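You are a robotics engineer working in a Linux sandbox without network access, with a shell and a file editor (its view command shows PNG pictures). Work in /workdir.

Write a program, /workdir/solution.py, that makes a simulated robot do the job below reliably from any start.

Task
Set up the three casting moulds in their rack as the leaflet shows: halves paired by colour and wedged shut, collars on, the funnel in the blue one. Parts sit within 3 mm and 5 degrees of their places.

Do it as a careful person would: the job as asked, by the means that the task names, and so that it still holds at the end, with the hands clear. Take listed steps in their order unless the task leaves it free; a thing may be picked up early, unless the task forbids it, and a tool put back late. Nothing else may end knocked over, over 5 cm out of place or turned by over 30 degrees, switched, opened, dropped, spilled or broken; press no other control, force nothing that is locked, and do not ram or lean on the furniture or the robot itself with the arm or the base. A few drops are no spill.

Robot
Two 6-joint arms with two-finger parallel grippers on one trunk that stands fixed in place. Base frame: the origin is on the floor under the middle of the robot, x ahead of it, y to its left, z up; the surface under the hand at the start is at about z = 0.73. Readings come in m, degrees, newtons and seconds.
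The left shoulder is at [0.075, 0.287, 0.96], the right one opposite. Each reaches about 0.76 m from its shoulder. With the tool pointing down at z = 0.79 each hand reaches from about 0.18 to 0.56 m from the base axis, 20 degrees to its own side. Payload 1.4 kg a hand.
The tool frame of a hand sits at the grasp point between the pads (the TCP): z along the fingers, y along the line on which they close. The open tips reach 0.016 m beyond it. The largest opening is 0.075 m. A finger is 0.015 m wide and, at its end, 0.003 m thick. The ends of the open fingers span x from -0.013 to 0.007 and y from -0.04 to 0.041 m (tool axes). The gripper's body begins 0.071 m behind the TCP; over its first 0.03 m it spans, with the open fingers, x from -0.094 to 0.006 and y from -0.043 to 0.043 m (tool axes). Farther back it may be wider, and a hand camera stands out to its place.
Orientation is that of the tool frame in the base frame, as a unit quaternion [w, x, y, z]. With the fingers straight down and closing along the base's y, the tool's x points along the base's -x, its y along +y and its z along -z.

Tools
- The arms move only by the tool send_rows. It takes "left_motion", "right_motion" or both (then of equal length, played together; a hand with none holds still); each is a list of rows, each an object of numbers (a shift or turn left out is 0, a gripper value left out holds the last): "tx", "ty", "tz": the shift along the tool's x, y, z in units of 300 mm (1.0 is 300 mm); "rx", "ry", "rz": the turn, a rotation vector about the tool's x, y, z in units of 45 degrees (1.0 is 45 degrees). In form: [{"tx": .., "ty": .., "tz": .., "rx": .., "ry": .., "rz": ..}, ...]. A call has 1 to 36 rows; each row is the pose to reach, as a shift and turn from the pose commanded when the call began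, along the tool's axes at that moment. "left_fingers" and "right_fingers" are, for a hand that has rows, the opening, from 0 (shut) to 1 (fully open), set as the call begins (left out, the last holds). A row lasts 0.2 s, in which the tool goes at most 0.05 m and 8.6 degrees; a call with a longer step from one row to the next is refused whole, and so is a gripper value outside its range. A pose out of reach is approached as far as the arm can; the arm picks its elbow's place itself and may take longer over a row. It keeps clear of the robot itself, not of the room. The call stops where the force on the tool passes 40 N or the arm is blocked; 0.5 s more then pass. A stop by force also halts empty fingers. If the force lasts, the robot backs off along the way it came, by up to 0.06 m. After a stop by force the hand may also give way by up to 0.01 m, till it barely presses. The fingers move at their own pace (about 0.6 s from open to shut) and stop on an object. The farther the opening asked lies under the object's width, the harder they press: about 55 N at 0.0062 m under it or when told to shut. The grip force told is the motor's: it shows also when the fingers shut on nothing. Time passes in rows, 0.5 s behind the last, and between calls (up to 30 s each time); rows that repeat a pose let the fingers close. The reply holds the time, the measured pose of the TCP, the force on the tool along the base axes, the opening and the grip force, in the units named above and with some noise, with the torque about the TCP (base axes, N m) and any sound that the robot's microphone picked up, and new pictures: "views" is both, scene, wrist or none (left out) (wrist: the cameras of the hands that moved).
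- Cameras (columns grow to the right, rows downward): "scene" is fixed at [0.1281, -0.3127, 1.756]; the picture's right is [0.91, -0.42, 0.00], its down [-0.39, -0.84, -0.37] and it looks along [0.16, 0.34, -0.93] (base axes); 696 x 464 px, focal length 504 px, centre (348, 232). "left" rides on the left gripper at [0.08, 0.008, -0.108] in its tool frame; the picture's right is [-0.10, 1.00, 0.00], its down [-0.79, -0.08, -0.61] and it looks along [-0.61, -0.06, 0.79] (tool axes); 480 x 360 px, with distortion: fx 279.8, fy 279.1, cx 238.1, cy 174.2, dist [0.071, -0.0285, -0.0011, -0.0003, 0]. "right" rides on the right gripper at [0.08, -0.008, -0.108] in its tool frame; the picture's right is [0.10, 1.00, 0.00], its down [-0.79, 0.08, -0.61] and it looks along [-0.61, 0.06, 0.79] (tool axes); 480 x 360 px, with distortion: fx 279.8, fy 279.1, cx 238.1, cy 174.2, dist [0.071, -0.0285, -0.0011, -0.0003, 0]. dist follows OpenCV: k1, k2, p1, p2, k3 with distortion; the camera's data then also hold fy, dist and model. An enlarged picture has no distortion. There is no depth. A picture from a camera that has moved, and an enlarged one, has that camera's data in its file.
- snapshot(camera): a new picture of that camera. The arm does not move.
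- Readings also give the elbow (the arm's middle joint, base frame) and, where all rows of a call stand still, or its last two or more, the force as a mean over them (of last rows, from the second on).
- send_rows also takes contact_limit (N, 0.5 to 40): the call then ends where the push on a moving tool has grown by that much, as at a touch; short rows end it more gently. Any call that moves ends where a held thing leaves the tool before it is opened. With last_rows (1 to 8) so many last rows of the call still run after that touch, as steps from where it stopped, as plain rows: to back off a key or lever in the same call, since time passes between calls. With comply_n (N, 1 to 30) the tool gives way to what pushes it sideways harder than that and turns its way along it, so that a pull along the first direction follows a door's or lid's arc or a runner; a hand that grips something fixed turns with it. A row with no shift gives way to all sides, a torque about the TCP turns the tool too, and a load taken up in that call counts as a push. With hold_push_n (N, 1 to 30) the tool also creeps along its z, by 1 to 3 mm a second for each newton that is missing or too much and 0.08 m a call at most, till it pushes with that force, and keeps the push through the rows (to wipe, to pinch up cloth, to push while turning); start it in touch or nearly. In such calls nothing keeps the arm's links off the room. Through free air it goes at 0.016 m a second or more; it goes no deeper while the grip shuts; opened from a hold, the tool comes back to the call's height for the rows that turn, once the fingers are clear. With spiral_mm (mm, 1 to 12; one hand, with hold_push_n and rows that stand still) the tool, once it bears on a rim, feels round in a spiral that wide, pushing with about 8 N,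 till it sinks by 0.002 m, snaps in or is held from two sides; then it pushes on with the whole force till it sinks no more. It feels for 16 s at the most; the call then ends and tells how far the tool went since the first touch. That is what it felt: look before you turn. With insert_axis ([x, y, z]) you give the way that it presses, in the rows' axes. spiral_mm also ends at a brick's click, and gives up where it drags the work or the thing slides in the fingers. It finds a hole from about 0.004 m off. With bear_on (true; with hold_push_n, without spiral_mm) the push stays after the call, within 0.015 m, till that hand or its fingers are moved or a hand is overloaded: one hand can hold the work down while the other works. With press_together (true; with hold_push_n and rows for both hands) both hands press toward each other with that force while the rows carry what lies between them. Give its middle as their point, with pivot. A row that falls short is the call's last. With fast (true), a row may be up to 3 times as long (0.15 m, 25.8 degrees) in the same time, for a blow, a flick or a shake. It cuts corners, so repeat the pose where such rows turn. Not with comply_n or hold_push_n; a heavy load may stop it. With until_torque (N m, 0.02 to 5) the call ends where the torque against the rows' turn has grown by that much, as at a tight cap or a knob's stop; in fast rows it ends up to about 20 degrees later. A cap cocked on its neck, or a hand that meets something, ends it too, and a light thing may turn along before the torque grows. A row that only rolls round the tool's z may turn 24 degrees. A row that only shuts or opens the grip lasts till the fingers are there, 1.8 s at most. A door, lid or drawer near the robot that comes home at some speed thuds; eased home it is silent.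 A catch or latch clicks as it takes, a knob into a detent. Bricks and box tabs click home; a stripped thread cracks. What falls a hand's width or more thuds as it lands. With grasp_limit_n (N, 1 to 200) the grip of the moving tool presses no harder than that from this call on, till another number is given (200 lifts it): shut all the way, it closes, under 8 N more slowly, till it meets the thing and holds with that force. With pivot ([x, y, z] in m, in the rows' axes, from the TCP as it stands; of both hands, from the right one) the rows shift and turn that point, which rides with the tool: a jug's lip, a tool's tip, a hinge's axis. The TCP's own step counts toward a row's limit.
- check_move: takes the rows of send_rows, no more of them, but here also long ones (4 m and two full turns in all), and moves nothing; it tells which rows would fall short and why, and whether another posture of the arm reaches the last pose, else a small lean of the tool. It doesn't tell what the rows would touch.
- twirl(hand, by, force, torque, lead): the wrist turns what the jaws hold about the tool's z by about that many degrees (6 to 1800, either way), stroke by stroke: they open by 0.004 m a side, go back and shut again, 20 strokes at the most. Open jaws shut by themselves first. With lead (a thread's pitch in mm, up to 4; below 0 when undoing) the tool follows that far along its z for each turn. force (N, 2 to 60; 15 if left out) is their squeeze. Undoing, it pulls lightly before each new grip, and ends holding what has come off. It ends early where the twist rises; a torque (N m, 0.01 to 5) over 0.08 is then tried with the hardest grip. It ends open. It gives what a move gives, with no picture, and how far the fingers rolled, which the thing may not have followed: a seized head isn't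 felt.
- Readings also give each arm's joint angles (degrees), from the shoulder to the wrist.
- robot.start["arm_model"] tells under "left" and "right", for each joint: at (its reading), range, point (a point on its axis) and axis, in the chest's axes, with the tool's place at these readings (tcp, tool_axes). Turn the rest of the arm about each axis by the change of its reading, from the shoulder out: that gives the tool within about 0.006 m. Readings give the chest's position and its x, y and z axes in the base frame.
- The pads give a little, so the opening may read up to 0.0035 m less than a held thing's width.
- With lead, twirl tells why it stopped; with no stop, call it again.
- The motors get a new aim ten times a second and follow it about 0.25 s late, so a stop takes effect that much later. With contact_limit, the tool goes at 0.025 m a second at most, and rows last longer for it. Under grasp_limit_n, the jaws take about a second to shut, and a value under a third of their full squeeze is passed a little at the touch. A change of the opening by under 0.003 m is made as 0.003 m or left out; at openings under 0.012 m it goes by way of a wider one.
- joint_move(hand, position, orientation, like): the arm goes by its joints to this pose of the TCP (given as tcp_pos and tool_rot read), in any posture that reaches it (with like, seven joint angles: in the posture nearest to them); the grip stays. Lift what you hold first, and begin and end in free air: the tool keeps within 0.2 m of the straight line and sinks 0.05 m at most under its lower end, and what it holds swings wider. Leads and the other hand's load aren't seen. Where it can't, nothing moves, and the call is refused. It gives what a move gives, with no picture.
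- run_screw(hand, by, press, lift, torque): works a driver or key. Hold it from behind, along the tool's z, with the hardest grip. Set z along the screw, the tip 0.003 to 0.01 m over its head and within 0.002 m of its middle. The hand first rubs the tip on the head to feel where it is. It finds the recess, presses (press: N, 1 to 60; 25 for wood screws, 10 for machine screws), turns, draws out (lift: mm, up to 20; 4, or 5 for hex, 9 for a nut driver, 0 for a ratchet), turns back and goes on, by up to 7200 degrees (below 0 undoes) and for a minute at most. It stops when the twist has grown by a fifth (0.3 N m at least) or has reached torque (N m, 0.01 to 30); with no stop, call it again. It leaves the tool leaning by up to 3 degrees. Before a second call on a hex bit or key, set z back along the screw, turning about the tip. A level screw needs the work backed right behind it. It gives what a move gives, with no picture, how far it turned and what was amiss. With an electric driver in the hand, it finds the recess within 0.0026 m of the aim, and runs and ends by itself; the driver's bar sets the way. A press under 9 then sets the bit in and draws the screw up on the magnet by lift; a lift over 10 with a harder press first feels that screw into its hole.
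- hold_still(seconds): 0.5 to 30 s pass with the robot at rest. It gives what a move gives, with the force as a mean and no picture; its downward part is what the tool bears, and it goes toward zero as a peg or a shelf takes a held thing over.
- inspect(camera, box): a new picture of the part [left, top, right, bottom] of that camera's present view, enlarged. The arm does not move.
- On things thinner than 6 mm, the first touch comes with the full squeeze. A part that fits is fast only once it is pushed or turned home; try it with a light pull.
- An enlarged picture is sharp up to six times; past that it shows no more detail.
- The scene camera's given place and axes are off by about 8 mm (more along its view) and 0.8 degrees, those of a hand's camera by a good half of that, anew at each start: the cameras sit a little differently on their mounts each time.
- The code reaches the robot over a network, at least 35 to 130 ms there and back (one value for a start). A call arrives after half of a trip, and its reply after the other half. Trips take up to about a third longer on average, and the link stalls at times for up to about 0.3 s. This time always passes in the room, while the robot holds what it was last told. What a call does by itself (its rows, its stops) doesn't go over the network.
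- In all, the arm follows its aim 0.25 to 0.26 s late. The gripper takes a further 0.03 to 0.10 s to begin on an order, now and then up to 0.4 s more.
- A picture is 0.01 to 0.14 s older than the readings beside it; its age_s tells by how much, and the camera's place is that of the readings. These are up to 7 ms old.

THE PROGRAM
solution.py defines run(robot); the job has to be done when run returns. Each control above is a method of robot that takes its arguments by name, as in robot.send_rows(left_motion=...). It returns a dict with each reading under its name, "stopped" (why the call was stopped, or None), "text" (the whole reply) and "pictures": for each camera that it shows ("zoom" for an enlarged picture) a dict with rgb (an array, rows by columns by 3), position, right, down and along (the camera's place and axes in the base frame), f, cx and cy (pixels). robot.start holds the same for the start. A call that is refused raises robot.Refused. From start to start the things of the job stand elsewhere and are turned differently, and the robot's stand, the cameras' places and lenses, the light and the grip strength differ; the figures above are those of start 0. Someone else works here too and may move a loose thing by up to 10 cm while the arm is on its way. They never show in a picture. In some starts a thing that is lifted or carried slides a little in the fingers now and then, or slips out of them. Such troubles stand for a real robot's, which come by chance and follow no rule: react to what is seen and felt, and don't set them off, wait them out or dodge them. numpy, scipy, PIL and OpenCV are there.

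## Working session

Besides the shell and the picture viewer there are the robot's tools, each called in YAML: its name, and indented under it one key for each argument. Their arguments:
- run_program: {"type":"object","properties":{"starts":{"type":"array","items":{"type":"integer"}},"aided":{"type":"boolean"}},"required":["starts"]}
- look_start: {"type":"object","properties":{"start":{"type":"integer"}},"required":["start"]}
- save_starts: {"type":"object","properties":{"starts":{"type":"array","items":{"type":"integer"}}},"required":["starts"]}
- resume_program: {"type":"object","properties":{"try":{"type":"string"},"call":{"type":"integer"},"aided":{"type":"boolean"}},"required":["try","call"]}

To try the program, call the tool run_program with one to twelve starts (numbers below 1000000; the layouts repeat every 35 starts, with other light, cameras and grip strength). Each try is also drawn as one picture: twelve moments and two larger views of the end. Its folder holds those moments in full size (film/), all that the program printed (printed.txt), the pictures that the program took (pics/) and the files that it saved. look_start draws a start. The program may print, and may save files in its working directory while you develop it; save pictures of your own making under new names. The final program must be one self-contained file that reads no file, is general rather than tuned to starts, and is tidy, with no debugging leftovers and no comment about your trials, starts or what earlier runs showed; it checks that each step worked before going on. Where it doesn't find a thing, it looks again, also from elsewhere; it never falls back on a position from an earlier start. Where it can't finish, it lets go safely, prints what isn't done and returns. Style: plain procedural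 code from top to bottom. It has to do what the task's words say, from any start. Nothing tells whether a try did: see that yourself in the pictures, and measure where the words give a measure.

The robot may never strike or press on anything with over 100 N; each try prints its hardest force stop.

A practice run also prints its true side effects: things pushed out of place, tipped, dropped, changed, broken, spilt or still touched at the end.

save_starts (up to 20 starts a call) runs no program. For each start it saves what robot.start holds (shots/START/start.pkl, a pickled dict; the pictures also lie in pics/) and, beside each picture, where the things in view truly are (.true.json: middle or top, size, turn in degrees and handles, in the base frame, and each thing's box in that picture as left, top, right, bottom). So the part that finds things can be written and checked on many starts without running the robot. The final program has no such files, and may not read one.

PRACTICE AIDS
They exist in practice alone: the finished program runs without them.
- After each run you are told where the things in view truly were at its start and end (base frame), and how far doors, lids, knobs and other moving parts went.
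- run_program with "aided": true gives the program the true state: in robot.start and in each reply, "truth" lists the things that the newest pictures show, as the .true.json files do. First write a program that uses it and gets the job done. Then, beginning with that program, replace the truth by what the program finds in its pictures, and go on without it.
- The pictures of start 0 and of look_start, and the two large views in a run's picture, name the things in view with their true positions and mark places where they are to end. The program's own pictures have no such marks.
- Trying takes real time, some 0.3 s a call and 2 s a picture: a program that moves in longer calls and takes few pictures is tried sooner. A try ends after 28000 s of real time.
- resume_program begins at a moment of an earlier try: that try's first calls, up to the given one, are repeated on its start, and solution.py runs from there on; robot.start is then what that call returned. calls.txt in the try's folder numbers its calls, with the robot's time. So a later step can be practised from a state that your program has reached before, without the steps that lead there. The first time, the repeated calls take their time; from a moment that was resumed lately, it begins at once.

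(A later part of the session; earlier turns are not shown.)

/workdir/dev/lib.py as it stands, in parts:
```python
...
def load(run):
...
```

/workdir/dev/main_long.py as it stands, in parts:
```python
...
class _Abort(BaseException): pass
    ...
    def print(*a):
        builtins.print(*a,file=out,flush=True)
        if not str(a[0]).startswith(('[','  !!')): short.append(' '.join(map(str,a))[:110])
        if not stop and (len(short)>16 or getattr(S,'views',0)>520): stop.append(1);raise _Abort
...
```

```bash
cd /workdir && grep -n -v "^\[" runs/037_start186/dbg.txt | head -40; grep -n -B12 -A30 "LET FALL wedge from 42" runs/037_start186/dbg.txt | cut -c1-200; cat dev/hooks.py | head -80; cat tmp/v1.py
```

```text
37:front half of the blue mould: LET FALL half from 70 mm
75:wedge of the blue mould: LET FALL wedge from 33 mm
113:wedge of the yellow mould: LET FALL wedge from 42 mm
114:wedge of the yellow mould: no wedge found
115:wedge of the yellow mould: no wedge found
116:wedge of the yellow mould: no wedge found
117:wedge of the yellow mould: no wedge found
118:wedge of the yellow mould: no wedge found
141:funnel of the blue mould: LET FALL funnel from 67 mm
162:Not done: wedge of the yellow mould, collar of the yellow mould
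163:cpu 511 views 309 troubles 9
101-[337 v97]   pressed 8 res (-2.6 2.5 0.1) F [0.7, -1.0, 9.0]
102-[338 v97]   pressed 14 res (-2.3 2.9 0.8) F [-2.8, -0.8, 13.3]
103-[339 v97]   pressed 20 res (-2.1 3.3 0.5) F [-1.7, -3.1, 17.4]
104-[344 v98]   CHECK wedge g (-0.5 1.7 1.5) (0.2 -0.3 -0.0) e0.64 u0.87 s0.61 n31 TRUE (-0.5 1.0 0.0) 1
105-[346 v99]   CHECK wedge g (-0.4 2.2 1.8) (1.2 -0.0 0.0) e0.82 u0.58 s0.78 n33 TRUE (-0.5 1.0 0.0) 1
106-[348 v100]   CHECK wedge g (-0.4 2.3 1.0) (1.1 -0.0 0.0) e0.84 u0.45 s0.68 n46 TRUE (-0.5 1.0 0.0) 1
107-[350 v101]   CHECK wedge g (-0.4 2.3 1.0) (1.1 -0.0 0.0) e0.84 u0.45 UNSEEN m0 TRUE (-0.5 1.0 0.0) 1
108-[350 v101] wedge yellow left final cost 3.9 from (-153.4 74.6 1.1) w40 tilt 0>0
109-[355 v103] wedge yellow left final cost 4.5 from (-153.9 74.6 1.1) w40 tilt 6>6
110-[357 v104]   pick 0.035 seen 0.58 (-0.2 0.2 -0.9) 0.2deg gap 5.3
111-[360 v105]   pick 0.0 seen 0.79 (0.1 -0.2 0.0) 0.2deg gap 6.0
112-[364 v105]   grip 39.5 of 40.0, 29N res (-1.3 1.1 -1.4)
113:wedge of the yellow mould: LET FALL wedge from 42 mm
114-wedge of the yellow mould: no wedge found
115-wedge of the yellow mould: no wedge found
116-wedge of the yellow mould: no wedge found
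117-wedge of the yellow mould: no wedge found
118-wedge of the yellow mould: no wedge found
119-[687 v242] wedge yellow left VIA (29.8 -123.3 111.9) cost 19.0 from (-167.3 89.3 12.0) w40 tilt 27>33
120-[710 v251] collar blue left final cost 1.0 from (-103.7 170.9 1.5) w39 tilt 18>18
121-[712 v252]   pick 0.035 seen 0.94 (-0.7 -1.8 -0.2) 0.0deg gap 12.2
122-[715 v253]   pick 0.0 seen 0.94 (0.4 -1.6 0.8) 0.0deg gap 12.4
123-[719 v253]   grip 37.8 of 39.0, 17N res (-1.1 1.5 -0.4)
124-[727 v256]   lined 0.2deg (1.3 -1.4 0.1) res (-0.5 0.5 0.0) held 0.85 n66 bench
125-[729 v257]   lined 0.8deg (0.4 0.9 0.3) res (-0.4 0.2 -1.1) held 0.89 n66 bench
126-[731 v258]   lined 0.3deg (0.9 -0.7 0.8) res (-0.7 0.9 -0.5) held 0.87 n66 bench
127-[733 v259]   lowered 0.1deg (-0.1 0.7 -1.2) res (0.5 -0.6 1.7) F [3.4, 1.6, 2.8] held 0.82
128-[738 v260]   CHECK collar b (-0.7 0.7 0.0) (-0.2 -0.1 -0.0) e0.33 u0.72 s0.91 n64 TRUE (-0.5 0.0 -0.0) 0
129-[759 v268] collar green left final cost 1.0 from (-95.3 359.9 1.4) w39 tilt 18>18
130-[762 v269]   pick 0.035 seen 0.94 (-1.4 -1.4 0.3) 0.0deg gap 15.8
131-[765 v270]   pick 0.0 seen 0.94 (-0.8 -0.5 1.5) 0.1deg gap 17.0
132-[769 v270]   grip 37.8 of 39.0, 17N res (-0.9 0.4 -0.9)
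133-[777 v273]   lined 0.4deg (1.2 -2.5 1.0) res (-0.8 0.9 -0.1) held 0.92 n62 bench
134-[779 v274]   lined 0.5deg (0.3 0.7 1.2) res (-0.3 0.4 -1.4) held 0.88 n64 bench
135-[781 v275]   lowered 0.5deg (-0.7 0.8 -0.7) res (1.4 -0.6 1.2) F [-0.4, -0.1, 2.3] held 0.92
136-[786 v276]   CHECK collar g (0.6 -0.4 0.0) (0.1 0.1 -0.0) e0.24 u0.68 s0.93 n72 TRUE (0.5 -1.0 -0.0) 0
137-[802 v284] funnel blue left final cost 1.0 from (-41.8 -383.2 1.2) w56 tilt 42>42
138-[804 v285]   pick 0.035 seen 0.75 (5.9 -0.4 1.4) 0.3deg gap 30.0
139-[807 v286]   pick 0.0 seen 0.78 (3.8 -0.9 1.0) 0.2deg gap 30.0
140-[813 v286]   grip 55.3 of 56.0, 8N res (1.1 0.1 3.6)
141-funnel of the blue mould: LET FALL funnel from 67 mm
142-[836 v294] funnel blue left final cost 1.1 from (-43.2 -380.7 0.5) w56 tilt 48>48
143-[839 v295]   pick 0.035 seen 0.79 (4.7 -0.8 1.3) 0.1deg gap 21.9


# ---- development hooks
import pickle as _pickle, time as _time
np.set_printoptions(precision=4,suppress=True,linewidth=200)
class _Log:
    def __init__(s,robot):
        s.r=robot;s.start=robot.start;s.Refused=robot.Refused;s.log=[];s.truth=robot.start.get('truth');s.note(None,{},robot.start)
    def note(s,name,k,r):
        m={x:v for x,v in r.items() if x not in ('pictures','text')}
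        m['pictures']={c:{x:v for x,v in p.items() if x!='rgb'} for c,p in (r.get('pictures') or {}).items()}
        if r.get('truth'): s.truth=r['truth']
        s.log.append((name,{x:v for x,v in k.items() if 'motion' not in x},m,dict(getattr(S,'aim',{}))))
    def __getattr__(s,name):
        def f(**k):
            r=getattr(s.r,name)(**k);s.note(name,k,r)
            if r.get('stopped') or 'out of reach' in r.get('text',''): print('  !!',len(s.log)-1,r.get('stopped'),[l for l in r['text'].split('\n') if 'reach' in l or 'stop' in l])
            return r
        return f
    def save(s): _pickle.dump(s.log,open('log.pkl','wb'))
def _true_things(truth,z0=.742):
    out=[]
    for t in truth:
        n=t['name'];c=np.array(t['centre'],float)
        kind='half' if 'half' in n else 'wedge' if 'wedge' in n else 'collar' if 'collar' in n else 'funnel' if 'funnel' in n else 'bench' if 'rack' in n else 'leaflet' if 'leaflet' in n else None
        if kind is None: continue
        T=shift(*c)@turn('z',t['yaw']+90)
        T={'half':T@turn('z',180)@shift(-.0015,0,-.0425),'wedge':T@shift(.009,0,-.035),'collar':T@shift(z=-.013),'funnel':T@shift(z=-.03),'bench':T@shift(z=-.035),'leaflet':T@shift(-.095,0,-.133)}[kind]
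        col={'b':BLUE,'g':GREEN,'y':YELLOW}[n[0]] if kind=='half' else None
        out.append(SimpleNamespace(kind=kind,pose=T,colour=col,centre=c,tilt=t['tilt'],yaw=t['yaw']))
    return out

def _p(*a): print('[%d v%d]'%(len(S.robot.log)-1,S.views),*a) if hasattr(S,'robot') else None
def _f(v,k=1e3): return '('+' '.join('%.1f'%(x*k) for x in v)+')'
_RES=[]
def _note(kind,hand,tool):
    e=change_between(tool,tool_now(hand),(0,0,0));_RES.append((kind,e,joints_now(hand)-joints_for(hand,tool)))
def _tracked(view,part,fit,seen): pass
def _held(view,fit): S.heldfit=fit
def _pick(move,back,seen,change,gap): _p('  pick',back,'seen %.2f'%move.part.fit.score if seen else 'UNSEEN',_f(change[3:]),'%.1fdeg'%np.degrees(length(change[:3])),'gap %.1f'%(gap*1e3))
def _gripped(move): _p('  grip %.1f of %.1f, %.0fN'%(S.opening[move.hand]*1e3,move.width*1e3,S.reply[move.hand+'_grasp_force']),'res',_f(_RES[-1][1][3:]))
def _lined(step,angle,x,y,z): _p('  lined %.1fdeg'%angle,_f((x,y,z)),'res',_f(_RES[-1][1][3:]),'held %.2f n%d'%(S.heldfit.score,S.heldfit.count),'bench' if S.last_view[S.held.hand].bench is not None else 'NOBENCH')
def _lowered(step,angle,x,y,z): _p('  lowered %.1fdeg'%angle,_f((x,y,z)),'res',_f(_RES[-1][1][3:]),'F',S.reply[S.held.hand+'_ft_force'],'held %.2f'%S.heldfit.score)
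def _pushed(hand,step,move): _p('  pushed res',_f(_RES[-1][1][3:]),'F',S.reply[hand+'_ft_force'])
def _pressed(hand,spot,depth): _p('  pressed',depth,'res',_f(_RES[-1][1][3:]),'F',S.reply[hand+'_ft_force'])
def _move(step,m):
    if m.legs is not None: return _p(step.name,'DRAG','push' if m.pushed else 'draw',m.hand,*map(_f,m.legs))
    _p(step.name,COLOUR_NAMES[step.colour],m.hand,'final' if m.final else 'VIA '+_f(m.end[:3,3]),'cost %.1f'%m.cost,'from',_f(m.start[:3,3]),'w%.0f'%(m.width*1e3)+'~'*(not np.allclose(m.entry,m.grasp)),'tilt %.0f>%.0f'%tuple(np.degrees(np.arccos(np.clip(-(p@m.grasp)[2,2],-1,1))) for p in (m.start,m.end)))
def _surveyed(): _p('surveyed',len(S.parts),'parts',[k for k in COUNTS if not is_complete(k)],'leaflet',S.leaflet and S.leaflet.sure,'mount',S.mount_support)

import copy as _copy
_STATES=[];_look=look
def look(hand,picture=None):
    if hasattr(S,'robot'): _STATES.append((hand,len(S.robot.log),_pickle.dumps({k:v for k,v in vars(S).items() if k not in('robot','last_view','finger_mask','reply')})))
    return _look(hand,picture)
def _truth_near(p):
    th=_true_things(S.robot.truth or [])
    if th and not hasattr(S,'B'):
        B=[t for l in S.robot.log for t in _true_things(l[2].get('truth') or []) if t.kind=='bench']
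        if B: S.B=B[0].pose
    c=place_of(on_bench(p.pose),SHAPES[p.kind].middle);th=[t for t in th if t.kind==p.kind]
    if not th: return None
    t=min(th,key=lambda t:length(place_of(inverse(S.B),t.centre)-c));return inverse(S.B)@t.pose,t.tilt
def _done(step,error,unsure):
    p=step.part;e=change_between(step.pose,same_turn(p,on_bench(p.pose),step.pose),SHAPES[p.kind].middle);t=_truth_near(p)
    _p('  CHECK',step.name,COLOUR_NAMES[step.colour][0],_f(e[3:]),_f(e[:3],57.3),'e%.2f u%.2f'%(error.max(),unsure.max()),'s%.2f n%d'%(p.fit.score,p.fit.count) if p.seen_in==S.views else 'UNSEEN m%d'%p.misses,*(('TRUE',_f(change_between(step.pose,t[0],SHAPES[p.kind].middle)[3:]),t[1]) if t else ()))
# usage: v1.py run view1 view2 ...   montage of the views with the state after each look drawn in
exec(open('/workdir/dev/lib.py').read())
def get(run,v):
    st=pickle.load(open(f'runs/{run}/states.pkl','rb'));log=pickle.load(open(f'runs/{run}/log.pkl','rb'))
    h,i,s=st[v-1];S.__dict__.clear();S.__dict__.update(pickle.loads(s));S.last_view={};vars(S).setdefault('force',{});vars(S).setdefault('penalties',{k:np.zeros(2*len(g.tools)) for k,g in GRASPS.items()});[vars(s).setdefault("firm",False) for s in S.steps]
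    n=sum(1 for l in log[:i+1] if h in l[2]['pictures'])
    files=sorted(glob.glob(f'runs/{run}/pics/*_{h}.png'),key=lambda f:int(os.path.basename(f).split('_')[0]))
    pic=dict(log[i][2]['pictures'][h],rgb=np.array(Image.open(files[n-1]).convert('RGB')))
    return h,pic,log[i][2].get('truth')
if __name__=='__main__' and 'v1' in sys.argv[0]:
    run=sys.argv[1];ims=[]
    for v in map(int,sys.argv[2:]):
        h,pic,truth=get(run,v);view=look(h,pic)
        items=[(SHAPES[p.kind],p.fit.pose if p.seen_in==view.number and p is not S.held else p.pose) for p in S.parts]
        ims.append((f'v{v} {h}',overlay(view,items,1)))
    mont(ims,'tmp/a.png',min(3,len(ims)))
class Run:
    def __init__(s,run):
        s.run=run;s.st=pickle.load(open(f'runs/{run}/states.pkl','rb'));s.log=pickle.load(open(f'runs/{run}/log.pkl','rb'))
        s.files={h:sorted(glob.glob(f'runs/{run}/pics/*_{h}.png'),key=lambda f:int(os.path.basename(f).split('_')[0])) for h in SIDE}
        s.cnt={h:np.cumsum([h in l[2]['pictures'] for l in s.log]) for h in SIDE}
        B=[t for l in s.log for t in _true_things(l[2].get('truth') or []) if t.kind=='bench'];s.B=B[0].pose if B else None
    def get(s,v):
        h,i,x=s.st[v-1];S.__dict__.clear();S.__dict__.update(pickle.loads(x));S.last_view={};vars(S).setdefault('force',{});vars(S).setdefault('penalties',{k:np.zeros(2*len(g.tools)) for k,g in GRASPS.items()});[vars(t).setdefault("firm",False) for t in S.steps]
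        i=min(i,len(s.log)-1) if v>2 else 0
        if h not in s.log[i][2]['pictures'] or s.cnt[h][i]>len(s.files[h]): return None
        return h,dict(s.log[i][2]['pictures'][h],rgb=np.array(Image.open(s.files[h][s.cnt[h][i]-1]).convert('RGB'))),s.log[i][2].get('truth')
```

View /workdir/runs/037_start186/film.png

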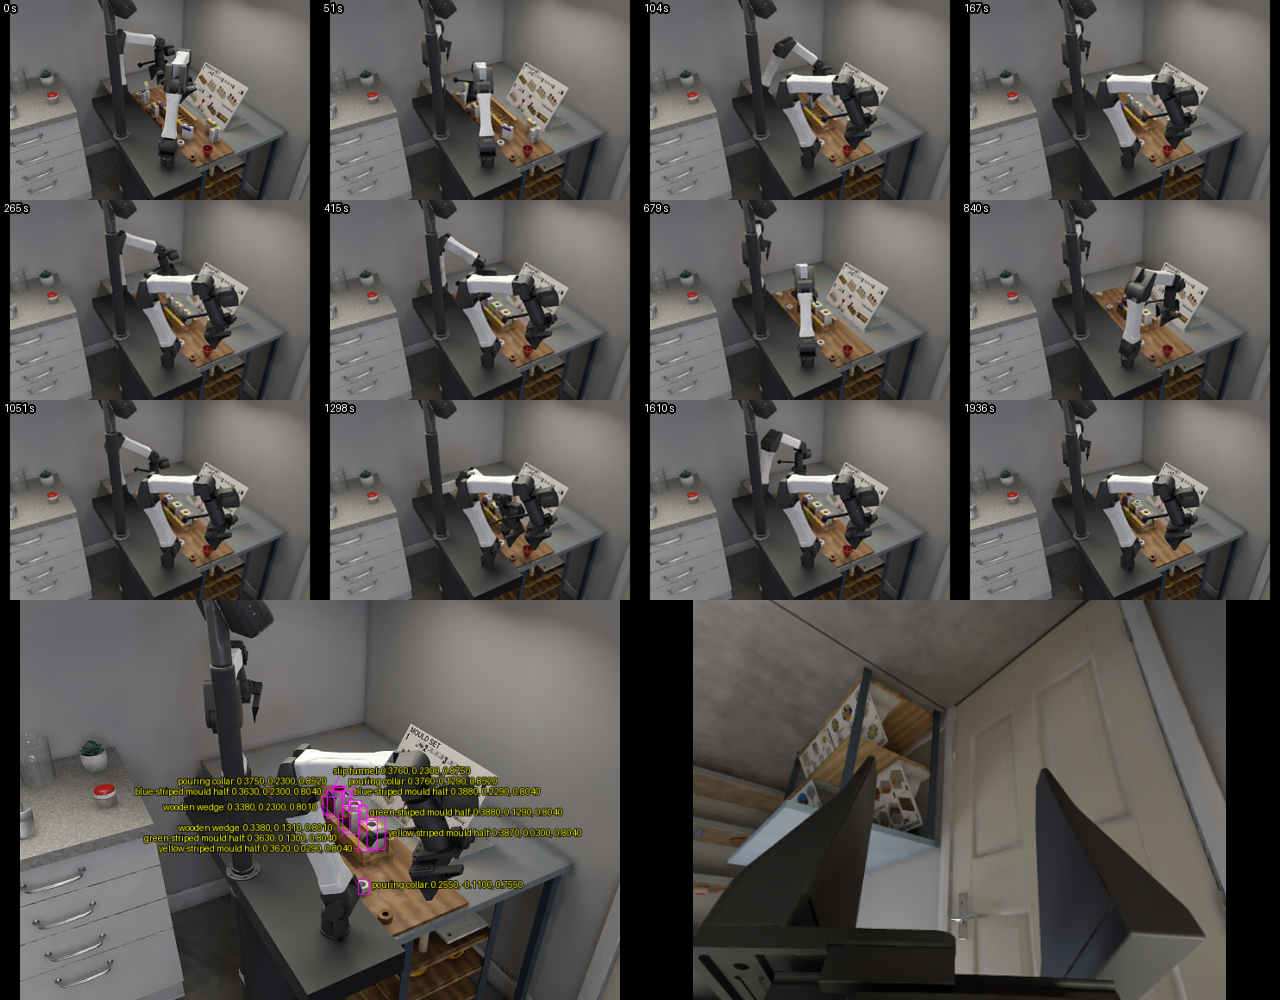

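```bash
cd /workdir && cat > tmp/w1.py <<'E'
import pickle,sys
log=pickle.load(open(f'runs/{sys.argv[1]}/log.pkl','rb'));last=None
for i,l in enumerate(log):
    for t in l[2].get('truth') or []:
        if 'wedge' in t['name'] and t['centre'][0]<0.32 and i>340:
            k=(tuple(round(x,3) for x in t['centre']),t['tilt'],t['yaw'])
            print(i,list(l[2]['pictures']),k,t.get('box'))
E
python tmp/w1.py 037_start186 | head -70; sed -n 1,254p src/p2_shapes.py
```

```text
341 [] ((0.206, 0.205, 0.777), 0, -90.0) None
342 [] ((0.206, 0.205, 0.777), 0, -90.0) None
343 [] ((0.206, 0.205, 0.777), 0, -90.0) None
344 ['left'] ((0.206, 0.205, 0.777), 0, -90.0) None
345 [] ((0.206, 0.205, 0.777), 0, -90.0) None
346 ['left'] ((0.206, 0.205, 0.777), 0, -90.0) None
347 [] ((0.206, 0.205, 0.777), 0, -90.0) None
348 ['left'] ((0.206, 0.205, 0.777), 0, -90.0) None
349 [] ((0.206, 0.205, 0.777), 0, -90.0) None
350 ['left'] ((0.206, 0.205, 0.777), 0, -90.0) None
351 [] ((0.206, 0.205, 0.777), 0, -90.0) None
352 ['left'] ((0.206, 0.205, 0.777), 0, -90.0) None
353 [] ((0.206, 0.205, 0.777), 0, -90.0) None
354 [] ((0.206, 0.205, 0.777), 0, -90.0) None
355 ['left'] ((0.206, 0.205, 0.777), 0, -90.0) None
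356 [] ((0.206, 0.205, 0.777), 0, -90.0) None
357 ['left'] ((0.206, 0.205, 0.777), 0, -90.0) None
358 [] ((0.206, 0.205, 0.777), 0, -90.0) None
359 [] ((0.206, 0.205, 0.777), 0, -90.0) None
360 ['left'] ((0.206, 0.205, 0.777), 0, -90.0) None
361 [] ((0.206, 0.205, 0.777), 0, -90.0) None
362 [] ((0.206, 0.205, 0.777), 0, -90.0) None
363 [] ((0.206, 0.206, 0.777), 1, -90.0) None
364 [] ((0.206, 0.206, 0.777), 1, -90.0) None
365 [] ((0.207, 0.206, 0.82), 1, -90.0) None
366 [] ((0.188, 0.186, 0.796), 47, -89.0) None
367 [] ((0.188, 0.186, 0.795), 47, -88.0) None
368 [] ((0.188, 0.186, 0.795), 47, -88.0) None
369 [] ((0.188, 0.186, 0.795), 47, -88.0) None
370 [] ((0.188, 0.186, 0.795), 47, -88.0) None
371 [] ((0.188, 0.186, 0.795), 46, -86.0) None
372 ['left'] ((0.188, 0.186, 0.795), 46, -86.0) None
373 [] ((0.188, 0.187, 0.795), 45, -85.0) None
374 ['left'] ((0.188, 0.187, 0.795), 45, -85.0) None
375 [] ((0.188, 0.187, 0.795), 44, -84.0) None
376 ['left'] ((0.188, 0.187, 0.795), 44, -84.0) None
377 [] ((0.188, 0.186, 0.793), 37, -73.0) None
378 ['left'] ((0.188, 0.186, 0.793), 37, -73.0) None
379 [] ((0.188, 0.186, 0.793), 37, -73.0) None
380 ['left'] ((0.188, 0.186, 0.793), 37, -73.0) None
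381 [] ((0.188, 0.186, 0.793), 37, -73.0) None
382 ['left'] ((0.188, 0.186, 0.793), 37, -73.0) None
383 [] ((0.188, 0.186, 0.793), 37, -73.0) None
384 [] ((0.188, 0.186, 0.793), 37, -73.0) None
385 ['right'] ((0.188, 0.186, 0.793), 37, -73.0) None
386 [] ((0.188, 0.186, 0.793), 37, -73.0) None
387 ['right'] ((0.188, 0.186, 0.793), 37, -73.0) None
388 [] ((0.188, 0.186, 0.793), 37, -73.0) None
389 ['right'] ((0.188, 0.186, 0.793), 37, -73.0) None
390 [] ((0.188, 0.186, 0.793), 37, -73.0) None
391 ['right'] ((0.188, 0.186, 0.793), 37, -73.0) None
392 [] ((0.188, 0.186, 0.793), 37, -73.0) None
393 ['right'] ((0.188, 0.186, 0.793), 37, -73.0) None
394 [] ((0.188, 0.186, 0.793), 37, -73.0) None
395 [] ((0.188, 0.186, 0.793), 37, -73.0) None
396 ['left'] ((0.188, 0.186, 0.793), 37, -73.0) None
397 [] ((0.188, 0.186, 0.793), 37, -73.0) None
398 [] ((0.188, 0.186, 0.793), 37, -73.0) None
399 ['right'] ((0.188, 0.186, 0.793), 37, -73.0) None
400 [] ((0.188, 0.186, 0.793), 37, -73.0) None
401 [] ((0.188, 0.186, 0.793), 37, -73.0) None
402 ['left'] ((0.188, 0.186, 0.793), 37, -73.0) None
403 [] ((0.188, 0.186, 0.793), 37, -73.0) None
404 [] ((0.188, 0.186, 0.793), 37, -73.0) None
405 ['right'] ((0.188, 0.186, 0.793), 37, -73.0) None
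406 [] ((0.188, 0.186, 0.793), 37, -73.0) None
407 ['right'] ((0.188, 0.186, 0.793), 37, -73.0) None
408 [] ((0.188, 0.186, 0.793), 37, -73.0) None
409 [] ((0.188, 0.186, 0.793), 37, -73.0) None
410 ['left'] ((0.188, 0.186, 0.793), 37, -73.0) None


# ---------------------------------------------------------------- shapes
# A shape has points on its edges, to be matched with pictures, and convex solids, which hide
# things and must not be hit.  An edge point is a row: place, direction, the normals of the
# faces on its left and right, their colours, and when it shows: always, in outline or face-on.

PLAIN, WHITE, STRIPE, BLUE, GREEN, YELLOW, BROWN, RED, WOOD, DARK = range(10)
ALWAYS, IN_OUTLINE, FACE_ON = range(3)
COLOUR_NAMES = {BLUE: "blue", GREEN: "green", YELLOW: "yellow"}
SLOTS = {BLUE: 0.1, GREEN: 0.0, YELLOW: -0.1}
BOARD = (-0.209, 0.121, -0.42, 0.42)
COUNTS = {"half": 6, "wedge": 3, "collar": 3, "funnel": 1}
TABLE_Z, FLOOR_Z, RIB_Z, MOULD_Z = -0.012, 0.020, 0.032, 0.105
BACK_X, JOINT_X, FRONT_X, HOLDER_X = 0.0345, 0.0065, -0.0215, -0.1593
RING = (-0.119, -0.365, 0.0)


def edge(start, end, left, right, colours, step, shows=ALWAYS):
    start, end = np.asarray(start, float), np.asarray(end, float)
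    count = max(1, int(length(end - start) / step))
    points = start + np.outer((np.arange(count) + 1) / (count + 1), end - start)
    return np.c_[points, np.tile(np.r_[unit(end - start), left, right, colours, shows], (count, 1))]


def moved_edges(pose, edges):
    vectors = edges[:, :12].reshape(-1, 4, 3) @ pose[:3, :3].T
    vectors[:, 0] += pose[:3, 3]
    return np.c_[vectors.reshape(-1, 12), edges[:, 12:]]


def profile_sides(profile):
    """Start, end, outward normal and previous normal of each side of an anticlockwise x-z profile."""
    corners = np.array([(x, 0.0, z) for x, z in profile])
    ends = np.roll(corners, -1, 0)
    normals = unit(np.cross((0, 1, 0), ends - corners))
    return zip(corners, ends, normals, np.roll(normals, 1, 0))


def prism_edges(profile, near, far, colour, step):
    y, both, edges = np.array([0.0, 1, 0]), (colour, colour), []
    for start, end, normal, previous in profile_sides(profile):
        edges += [edge(start + near * y, start + far * y, normal, previous, both, step),
                  edge(start + near * y, end + near * y, -y, normal, both, step),
                  edge(end + far * y, start + far * y, y, normal, both, step)]
    return np.vstack(edges)


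def lathe_edges(profile, colour):
    """The rims and the outline of a profile that is spun about z."""
    rings, lines = [], []
    for start, end, normal, previous in profile_sides(profile):
        if normal @ previous < 0.9:
            rings.append(np.r_[start, 0, 1, 0, normal, previous, colour, colour, ALWAYS])
        if normal[0] > 0.3:
            left, right = turn("z", (-5, 5))[:, :3, :3] @ normal
            lines.append(edge(start, end, left, right, (colour, colour), 0.003, IN_OUTLINE))
    return np.vstack([moved_edges(pose, np.vstack(rings + lines)) for pose in turn("z", np.arange(0, 360, 10))])


def patch_edges(pose, half_x, half_y, colours, step=0.004):
    corners = [(-half_x, -half_y, 0), (half_x, -half_y, 0), (half_x, half_y, 0), (-half_x, half_y, 0)]
    sides = [edge(corners[i - 1], corners[i], (0, 0, 1), (0, 0, 1), colours, step) for i in range(4)]
    return moved_edges(pose, np.vstack(sides))


def solid(corners):
    corners = np.array(corners, float)
    middle = (corners.min(0) + corners.max(0)) / 2
    planes = np.unique(ConvexHull(corners).equations.round(7) + 0.0, axis=0)
    return SimpleNamespace(corners=corners, planes=planes, middle=middle, radius=length(corners - middle).max())


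def moved_solid(pose, body):
    return SimpleNamespace(corners=transform(pose, body.corners), planes=body.planes @ inverse(pose),
                           middle=place_of(pose, body.middle), radius=body.radius)


def rectangle(x0, x1, z0, z1):
    return [(x0, z0), (x1, z0), (x1, z1), (x0, z1)]


def prism(profile, near, far):
    return solid([(x, y, z) for x, z in profile for y in (near, far)])


def lathe(profile):
    return solid([(r * np.cos(a), r * np.sin(a), z) for r, z in profile for a in np.arange(12) * np.pi / 6])


def shape(edges, solids, rests=(), twins=(), axial=False):
    """rests are the turns in which it lies on a level surface, twins the moves after which it looks
    nearly the same; axial shapes are round about z.  In its leans it is tipped over one of its edges."""
    corners = np.vstack([body.corners for body in solids])
    middle = (corners.min(0) + corners.max(0)) / 2
    tips = np.array([30, 60, 120, 150, 210, 240, 300, 330])
    leans = turn("y", tips[:4]) if axial else [*turn("x", tips), *turn("y", tips), *turn("y", 90) @ turn("z", tips)]

    def on_ground(turns):
        poses = [pose @ shift(*-middle) for pose in turns]
        return [shift(z=-transform(pose, corners)[:, 2].min()) @ pose for pose in poses]

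    return SimpleNamespace(edges=np.vstack(edges), solids=solids, corners=corners, middle=middle, axial=axial,
                           rests=on_ground(rests), leans=on_ground(leans), twins=[np.eye(4), *twins])


def cavity_edges():
    """What all moulds show on their inner face: the mouth, the bottom of the cavity and the two keys."""
    lines = [((y, 0.075), (y, 0.085)) for y in (-0.013, 0.013)] + [((-0.007, 0.008), (0.007, 0.008))]
    circle = turn("z", np.arange(0, 361, 36))[:, :2, 0]
    for y, radius in ((-0.0215, 0.0043), (0.0215, 0.0035)):
        lines += zip((y, 0.06) + radius * circle[:-1], (y, 0.06) + radius * circle[1:])
    face = (1, 0, 0)
    return np.vstack([edge((0.014, *a), (0.014, *b), face, face, (PLAIN, PLAIN), 0.002, FACE_ON) for a, b in lines])


def half_shape():
    """A mould half stands on its origin with its cavity towards x."""
    profile = rectangle(-0.014, 0.014, 0, 0.085)
    block = prism_edges(profile, -0.029, 0.029, WHITE, 0.004)
    block = block[length(block[:, :3] - (0.014, 0, 0.085)) > 0.0145]
    rim = np.array([[0.013, 0, 0.085, 0, 1, 0, -1, 0, 0.1, 0, 0, 1, WHITE, WHITE, ALWAYS]])
    notch = [moved_edges(shift(0.014) @ turn("z", angle), rim) for angle in range(105, 256, 15)]
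    top = patch_edges(shift(-0.009, 0, 0.085), 0.004, 0.027, (STRIPE, PLAIN))
    back = patch_edges(shift(-0.014, 0, 0.076) @ turn("y", -90), 0.007, 0.027, (STRIPE, PLAIN))
    rests = [*turn("y", (0, 90, -90)), *turn("x", (90, -90))]
    twins = [shift(z=0.0425) @ turn(axis, 180) @ shift(z=-0.0425) for axis in "xyz"]
    return shape([block, top, back, cavity_edges()] + notch, [prism(profile, -0.029, 0.029)], rests, twins)


def wedge_shape():
    """A wedge stands on its thin end, its flat face through the origin and towards x."""
    profile = [(-0.007, 0), (0, 0), (0, 0.07), (-0.018, 0.07)]
    rests = [*turn("y", (0, -81, 90, -55, 55)), *turn("x", (90, -90))]
    bisector = shift(-0.00625, 0, 0.035) @ turn("y", -4.465)
    twin = bisector @ turn("z", 180) @ inverse(bisector)
    return shape([prism_edges(profile, -0.02, 0.02, BROWN, 0.003)], [prism(profile, -0.02, 0.02)], rests, [twin])


def collar_shape():
    profile = [(0.0075, 0), (0.0118, 0), (0.0118, 0.008), (0.0195, 0.008), (0.0195, 0.026), (0.012, 0.026)]
    edges = lathe_edges(profile, WHITE)
    edges = edges[np.hypot(edges[:, 0], edges[:, 1]) > 0.01]
    return shape([edges], [lathe(profile[1:3]), lathe(profile[3:5])], turn("y", (0, 90, 180)), axial=True)


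def funnel_shape():
    profile = [(0.004, 0), (0.0067, 0), (0.0067, 0.02), (0.016, 0.02), (0.016, 0.023), (0.0075, 0.023),
               (0.028, 0.048), (0.028, 0.06), (0.025, 0.06), (0.025, 0.049), (0.004, 0.024)]
    edges = lathe_edges(profile, RED)
    radius, z = np.hypot(edges[:, 0], edges[:, 1]), edges[:, 2]
    inner = (z > 0.0235) & (z < 0.055) & (radius < 0.027) & (edges[:, 14] == ALWAYS)
    solids = [lathe(profile[1:3]), lathe(profile[3:5]), lathe(profile[5:8])]
    return shape([edges[~inner]], solids, turn("y", (0, 66, 180)), axial=True)


def bench_shape():
    """The rack on its board, with the rails that hold the wedges and the ring that holds the funnel."""
    front = [(-0.056, FLOOR_Z), (-0.0295, FLOOR_Z), (-0.0355, 0.062), (-0.056, 0.062)]
    trough = [(-0.056, 0), (0.056, 0), (0.056, 0.07), (BACK_X, 0.07), (BACK_X, FLOOR_Z)] + front[1:]
    board = rectangle(*BOARD[:2], TABLE_Z, 0)
    edges = [prism_edges(trough, -0.155, 0.155, WOOD, 0.008), prism_edges(board, *BOARD[2:], WOOD, 0.02)]
    solids = [prism(part, -0.155, 0.155) for part in
              (rectangle(-0.056, 0.056, 0, FLOOR_Z), rectangle(BACK_X, 0.056, FLOOR_Z, 0.07), front)]
    for colour, y in SLOTS.items():
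        edges += [patch_edges(shift(-0.047, y, 0.062), 0.007, 0.025, (colour, PLAIN)),
                  patch_edges(shift(-0.056, y, 0.0415) @ turn("y", -90), 0.0105, 0.025, (colour, PLAIN))]
        for near in (y + 0.0305, y - 0.0375):
            ribs = prism_edges(rectangle(-0.025, 0.034, FLOOR_Z, RIB_Z), near, near + 0.007, PLAIN, 0.007)
            edges.append(ribs[(ribs[:, 2] > RIB_Z - 1e-4) & (abs(ribs[:, 3]) > 0.9)])
    for x in (-0.171, -0.153):
        rail = rectangle(x, x + 0.0054, 0, 0.024)
        edges.append(prism_edges(rail, -0.11, 0.11, PLAIN, 0.02))
        solids.append(prism(rail, -0.11, 0.11))
    segment = solid([(r * np.cos(a), r * np.sin(a), z)
                     for r in (0.01, 0.02) for a in np.radians((0, 30, 60)) for z in (0, 0.021)])
    ring = [moved_solid(shift(*RING) @ pose, segment) for pose in turn("z", np.arange(0, 360, 60))]
    return shape(edges, solids + ring + [prism(board, *BOARD[2:])])


def leaflet_shape():
    """The leaflet leans back from its lower edge, which lies on the origin."""
    sheet = patch_edges(turn("y", -60) @ shift(0.15), 0.15, 0.21, (WHITE, PLAIN), 0.008)
    return shape([sheet], [prism([(-0.002, 0), (0.19, 0), (0.155, 0.265), (0.15, 0.265)], -0.21, 0.21)])


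# Sections of a finger: z in the tool frame, the x of its two edges, and its thickness.
FINGER = np.array([
    (0.0153, 0.0018, 0.006, 0.0022),
    (0.0103, -0.0077, 0.0064, 0.003),
    (0.0008, -0.0157, 0.0071, 0.0042),
    (-0.0092, -0.0225, 0.0079, 0.005),
    (-0.0212, -0.0301, 0.0089, 0.0073),
    (-0.0322, -0.0372, 0.0097, 0.0113),
    (-0.0412, -0.058, 0.0104, 0.0141),
    (-0.06, -0.095, 0.012, 0.026),
])


def finger_outline():
    """The open fingers as the hand's own camera sees them."""
    edges, facing = [], (0.6, 0, -0.8)
    for side in (1, -1):
        inner = [(back, side * OPEN / 2, z) for z, back, _, _ in FINGER[5::-1]]
        outer = [(front, side * (OPEN / 2 + thick), z) for z, _, front, thick in FINGER[:7]]
        line = np.array(inner + outer)[::side]
        edges += [edge(a, b, facing, facing, (DARK, PLAIN), length(b - a) / 4.5) for a, b in zip(line, line[1:])]
    edges = np.vstack(edges)
    return SimpleNamespace(edges=edges, solids=[], corners=edges[:, :3], middle=np.zeros(3))


def hand_solids(opening):
    """What hides the view from a hand's camera, in the tool frame."""
    solids = [prism(rectangle(-0.095, 0.01, -0.1, -0.067), -0.07, 0.07)]
    for side in (1, -1):
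        for sections in (FINGER[:5], FINGER[4:]):
            solids.append(solid([(x + np.sign(x) * 0.001, side * (opening / 2 + y), z + 0.001)
                                 for z, back, front, thick in sections
                                 for x in (back - 0.002, front) for y in (-0.0005, thick + 0.001)]))
    return solids


def hand_balls(opening):
    """Balls (x, y, z, radius) in the tool frame that fill the fingers, the gripper and its camera."""
    balls = []
    for z in (0.0145, 0.009, 0.002, -0.006, -0.015, -0.026, -0.039, -0.053):
        back, front, thick = (np.interp(-z, -FINGER[:, 0], FINGER[:, i]) for i in (1, 2, 3))
        radius = max(thick / 2, 0.0015)
        for x in np.linspace(back + radius - 0.002, front - radius, 2 + int((front - back) / (0.008 + thick))):
            balls += [(x, side * (opening / 2 + radius), z, radius) for side in (1, -1)]
    wide = max(0.03, opening / 2 + 0.012)
    balls += [(x, y, -0.077, 0.018) for x in (-0.083, -0.043, -0.003) for y in (-wide, 0, wide)]
    balls += [(-0.05, 0, z, 0.044) for z in (-0.11, -0.14, -0.17)]
    balls += [(x, 0, -0.125, 0.018) for x in (0.005, 0.03, 0.055)]
    balls += [(0.09 + x, y, -0.119 + z, 0.012)
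              for x, z in ((0.012, 0), (-0.012, 0), (0, 0.012), (0, -0.012)) for y in (-0.014, 0.014)]
    return np.array(balls)


SHAPES = {"half": half_shape(), "wedge": wedge_shape(), "collar": collar_shape(), "funnel": funnel_shape(),
          "bench": bench_shape(), "leaflet": leaflet_shape()}

# The robot itself: the forearm and the wrist in their own frames, the trunk in the base frame.
FORE_BALLS = np.array([(0, 0, 0, 0.055)] + [(x, 0, 0.06, 0.045) for x in (0.06, 0.12, 0.18, 0.245)])
WRIST_BALLS = np.array([(0.04, 0, 0, 0.045), (0.074, 0, 0.03, 0.04)])
TRUNK = [prism(rectangle(-0.09, 0.163, 0.6, 0.865), -0.433, 0.433),
         prism(rectangle(-0.09, 0.15, 0.865, 0.893), -0.42, 0.42),
         prism(rectangle(-0.09, -0.02, 0.893, 1.9), -0.04, 0.04)]
TRUNK += [moved_solid(shift(0.065, y), lathe([(0.06, 0.893), (0.06, 1.01)])) for y in (-0.3, 0.3)]

# Round the bench: the table, the room that parts not yet found may take up, and that of the leaflet.
TABLE = prism(rectangle(-0.6, 0.6, -0.1, TABLE_Z), -0.9, 0.9)
LOOSE_ZONE = prism(rectangle(-0.22, 0.25, -0.1, 0.085), -0.5, 0.5)
LEAFLET_ZONE = prism([(0.12, -0.1), (0.5, -0.1), (0.5, 0.26), (0.25, 0.26), (0.12, 0.02)], -0.45, 0.45)Traceback (most recent call last):
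  File "/workdir/tmp/w1.py", line 7, in <module>
    print(i,list(l[2]['pictures']),k,t.get('box'))
    ~~~~~^^^^^^^^^^^^^^^^^^^^^^^^^^^^^^^^^^^^^^^^^
BrokenPipeError: [Errno 32] Broken pipe
```

```bash
cd /workdir && python tmp/w1.py 037_start186 | awk '{k=$3$4$5$6$7; if(k!=p) print; p=k}' | tail -12; python tmp/v1.py 037_start186 106 107 108 109 110 111
```

```text
341 [] ((0.206, 0.205, 0.777), 0, -90.0) None
363 [] ((0.206, 0.206, 0.777), 1, -90.0) None
365 [] ((0.207, 0.206, 0.82), 1, -90.0) None
366 [] ((0.188, 0.186, 0.796), 47, -89.0) None
367 [] ((0.188, 0.186, 0.795), 47, -88.0) None
371 [] ((0.188, 0.186, 0.795), 46, -86.0) None
373 [] ((0.188, 0.187, 0.795), 45, -85.0) None
375 [] ((0.188, 0.187, 0.795), 44, -84.0) None
377 [] ((0.188, 0.186, 0.793), 37, -73.0) None
812 [] ((0.188, 0.186, 0.793), 38, -73.0) None
```

View /workdir/tmp/a.png

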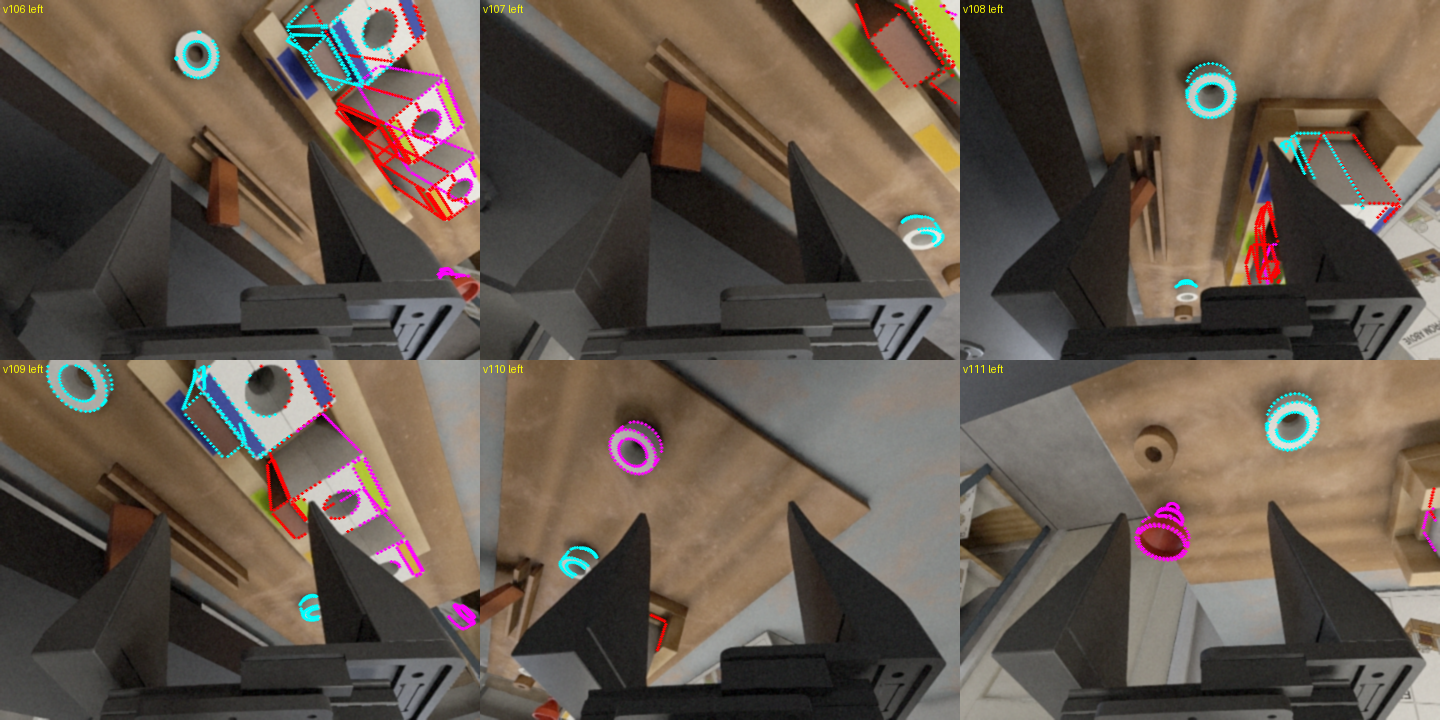

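```bash
cd /workdir && cat > tmp/w2.py <<'E'
import pickle,sys
log=pickle.load(open(f'runs/{sys.argv[1]}/log.pkl','rb'));last=None
for i,l in enumerate(log):
    if int(sys.argv[2])<=i<=int(sys.argv[3]):
        m=l[2]
        print(i,l[0],l[1],[round(x,3) for x in m['left_tcp_pos']],m['left_ft_force'],m['right_ft_force'],m['left_opening'],m['right_opening'])
        print('     ',[(t['name'][:9],tuple(round(x,3) for x in t['centre']),t['tilt'],t['yaw']) for t in m.get('truth') or [] if 'rack' in t['name'] or 'wedge' in t['name']])
E
python tmp/w2.py 037_start179 444 456; grep -n "CHECK wedge" runs/037_start179/dbg.txt | cut -c1-150; grep -n -B3 -A6 "not in its place" runs/037_start179/dbg.txt | cut -c1-170 | head -50
```

```text
444 send_rows {} [0.403, 0.283, 0.838] [-1.6, 0.8, 0.4] [0.9, -0.1, -0.1] 0.0559 0.0749
      [('wooden we', (0.438, 0.282, 0.798), 1, -90.0), ('wooden we', (0.325, 0.441, 0.009), 90, -93.0), ('wooden we', (0.438, 0.379, 0.801), 0, -90.0), ('casting r', (0.469, 0.28, 0.777), 0, -90.0)]
88:[314 v96]   CHECK wedge b (0.2 -0.9 7.8) (-0.5 0.2 -0.1) e0.42 u0.50 s0.87 n45 TRUE (-1.5 -1.0 9.0) 0
93:[328 v98]   CHECK wedge b (-0.6 -1.0 0.7) (-0.5 -0.3 0.0) e0.37 u0.95 s0.86 n34 TRUE (-0.5 -1.0 0.0) 0
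94:[330 v99]   CHECK wedge b (-0.5 -0.9 1.0) (-0.4 -0.4 0.1) e0.35 u0.62 s0.63 n74 TRUE (-0.5 -1.0 0.0) 0
108:[396 v118]   CHECK wedge g (-0.1 1.7 3.3) (-2.4 -0.1 -0.0) e0.76 u0.75 s0.48 n45 TRUE (-0.5 2.0 2.0) 3
109:[398 v119]   CHECK wedge g (-0.7 2.1 3.3) (-2.1 -0.1 -0.1) e0.94 u0.63 s0.84 n47 TRUE (-0.5 2.0 2.0) 3
110:[400 v120]   CHECK wedge g (-0.7 2.2 3.2) (-1.9 -0.1 -0.1) e0.99 u0.60 s0.85 n47 TRUE (-0.5 2.0 2.0) 3
111:[402 v121]   CHECK wedge g (-0.7 2.2 3.2) (-1.9 -0.1 -0.1) e0.99 u0.60 UNSEEN m0 TRUE (-0.5 2.0 2.0) 3
116:[416 v123]   CHECK wedge g (-0.5 2.1 -0.7) (-0.9 -0.3 -0.0) e0.77 u0.95 s0.72 n23 TRUE (-0.5 2.0 -2.0) 1
117:[418 v124]   CHECK wedge g (-0.5 2.1 -0.7) (-0.9 -0.3 -0.0) e0.77 u0.95 UNSEEN m0 TRUE (-0.5 2.0 -2.0) 1
118:[420 v125]   CHECK wedge g (0.3 2.5 -1.9) (-0.6 -1.3 -0.5) e0.94 u0.52 s0.73 n48 TRUE (-0.5 2.0 -2.0) 1
119:[422 v126]   CHECK wedge g (0.1 3.0 -1.8) (-0.0 -1.1 -0.4) e1.10 u0.40 s0.75 n48 TRUE (-0.5 2.0 -2.0) 1
117-[418 v124]   CHECK wedge g (-0.5 2.1 -0.7) (-0.9 -0.3 -0.0) e0.77 u0.95 UNSEEN m0 TRUE (-0.5 2.0 -2.0) 1
118-[420 v125]   CHECK wedge g (0.3 2.5 -1.9) (-0.6 -1.3 -0.5) e0.94 u0.52 s0.73 n48 TRUE (-0.5 2.0 -2.0) 1
119-[422 v126]   CHECK wedge g (0.1 3.0 -1.8) (-0.0 -1.1 -0.4) e1.10 u0.40 s0.75 n48 TRUE (-0.5 2.0 -2.0) 1
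120:wedge of the green mould: not in its place
121-[440 v134] wedge green left final cost 3.3 from (-21.1 3.0 21.7) w40 tilt 49>48
122-[442 v135]   pick 0.035 seen 0.59 (-0.5 -0.4 -0.8) 1.0deg gap 5.2
123-[445 v136]   pick 0.0 seen 0.60 (0.6 -0.5 -0.3) 0.8deg gap 4.2
124-[449 v136]   grip 39.1 of 40.0, 30N res (-1.5 0.0 -1.3)
125-wedge of the green mould: LET FALL wedge from 42 mm
126-[463 v139]   lined 1.4deg (34.8 1.0 0.5) res (-0.2 -0.9 -0.4) held 0.91 n85 NOBENCH
--
158-[686 v228]   CHECK back half g (-0.8 -0.8 1.4) (-0.6 -0.2 -0.5) e0.35 u0.83 UNSEEN m3 TRUE (-78.0 2.0 2.5) 17
159-[688 v229]   CHECK back half g (-0.8 -0.8 1.4) (-0.6 -0.2 -0.5) e0.35 u0.83 UNSEEN m5 TRUE (-78.0 2.0 2.5) 17
160-[690 v230]   CHECK back half g (-0.8 -0.8 1.4) (-0.6 -0.2 -0.5) e0.35 u0.83 UNSEEN m7 TRUE (-78.0 2.0 2.5) 17
161:back half of the green mould: not in its place
162-[730 v250] front half green left final cost 1.2 from (-160.7 276.2 1.0) w58 tilt 42>42
163-[732 v251]   pick 0.035 seen 0.89 (-1.7 -1.1 1.6) 0.5deg gap 30.0
164-[735 v252]   pick 0.0 seen 0.88 (-1.5 -0.9 2.5) 0.4deg gap 30.0
165-[739 v252]   grip 57.8 of 58.0, 31N res (-0.3 -1.7 -0.1)
166-[747 v255]   lined 1.2deg (3.4 1.5 1.0) res (-1.9 -1.5 -0.7) held 0.41 n119 NOBENCH
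167-[749 v256]   lined 1.0deg (4.3 0.6 2.8) res (-3.1 -0.7 -2.6) held 0.43 n119 NOBENCH
--
197-[919 v324]   CHECK back half g (-2.6 -0.7 0.7) (0.2 -0.1 -0.5) e0.66 u0.83 UNSEEN m3 TRUE (-65.0 2.0 -0.5) 0
198-[921 v325]   CHECK back half g (-2.6 -0.7 0.7) (0.2 -0.1 -0.5) e0.66 u0.83 UNSEEN m5 TRUE (-65.0 2.0 -0.5) 0
199-[923 v326]   CHECK back half g (-2.6 -0.7 0.7) (0.2 -0.1 -0.5) e0.66 u0.83 UNSEEN m6 TRUE (-65.0 2.0 -0.5) 0
200:back half of the green mould: not in its place
201-[963 v346] front half green left VIA (-160.0 -300.0 0.0) cost 0.2 from (-44.3 -3.6 61.9) w58 tilt 12>12
202-[982 v355] front half green left final cost 0.1 from (-161.3 360.3 2.6) w58 tilt 6>6
203-[984 v356]   pick 0.035 seen 0.83 (-0.3 0.1 0.9) 0.2deg gap 30.0
204-[987 v357]   pick 0.0 seen 0.82 (-0.5 -1.0 1.6) 0.3deg gap 30.0
205-[992 v357]   grip 57.8 of 58.0, 30N res (-1.2 0.4 1.3)
206-Traceback (most recent call last):Traceback (most recent call last):
  File "/workdir/tmp/w2.py", line 6, in <module>
    print(i,l[0],l[1],[round(x,3) for x in m['left_tcp_pos']],m['left_ft_force'],m['right_ft_force'],m['left_opening'],m['right_opening'])
                                           ~^^^^^^^^^^^^^^^^
KeyError: 'left_tcp_pos'
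```

```bash
cd /workdir && cat > tmp/w3.py <<'E'
import re,glob,numpy as np
rows=[]
for f in sorted(glob.glob('runs/0[23]*/dbg.txt')):
    L=open(f).read().split('\n');pressed=False;loose=None;cur=None
    for l in L:
        if re.search(r'\] wedge \w+ (left|right)',l):
            if cur: rows.append(cur)
            pressed=False;loose=None;cur=None
        if 'pressed 20' in l: pressed=True
        m=re.search(r'CHECK wedge (\w) \((\S+) (\S+) (\S+)\).*TRUE \((\S+) (\S+) (\S+)\) (\S+)',l)
        if m:
            e=float(m[3]);t=float(m[6])
            if abs(t)>8: continue
            if not pressed: loose=(e,t)
            elif loose and (cur is None or cur[1]==m[1]): cur=(f[5:18],m[1],*loose,e,t)
        if 'collar' in l and cur: rows.append(cur);cur=None;loose=None
a=np.array([r[2:] for r in rows]);print(len(a))
print('loose est err sd',np.std(a[:,0]-a[:,1]),'pressed est err sd',np.std(a[:,2]-a[:,3]),'shift by press sd',np.std(a[:,3]-a[:,1]))
print('true pressed',np.unique(abs(a[:,3]),return_counts=True))
for r in rows:
    if abs(r[4])>2.0 or abs(r[5])>1.9: print(r)
E
python tmp/w3.py
```

```text
120
loose est err sd 0.656653447413474 pressed est err sd 0.614070548788076 shift by press sd 0.6151874149846984
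true pressed (array([0. , 0.3, 0.4, 0.7, 1. , 1.1, 1.4, 1.7, 1.8, 2. , 2.1, 2.5]), array([54,  3,  3,  2, 43,  2,  1,  1,  1,  8,  1,  1]))
('021_start1/db', 'b', 0.8, 1.1, 2.1, 1.1)
('021_start16/d', 'g', 0.8, 1.0, 2.5, 2.0)
('021_start23/d', 'g', 1.5, 1.0, 2.1, 1.0)
('022_start25/d', 'g', 1.6, 2.0, 1.8, 2.0)
('022_start34/d', 'g', 1.7, 2.0, 1.8, 2.0)
('026_start40/d', 'g', 1.4, 2.0, 1.2, 2.0)
('026_start54/d', 'y', 1.0, 1.0, 1.3, 2.0)
('027_start88/d', 'g', -1.7, -2.8, -2.5, -2.1)
('027_start88/d', 'y', -0.4, -1.8, -1.8, -2.5)
('027_start99/d', 'g', -0.3, 0.0, -2.3, -2.0)
('037_start179/', 'g', 2.2, 2.0, 3.0, 2.0)
('037_start182/', 'y', -0.6, 1.0, 1.5, 2.0)
('037_start186/', 'g', 2.1, 1.0, 2.3, 1.0)
```

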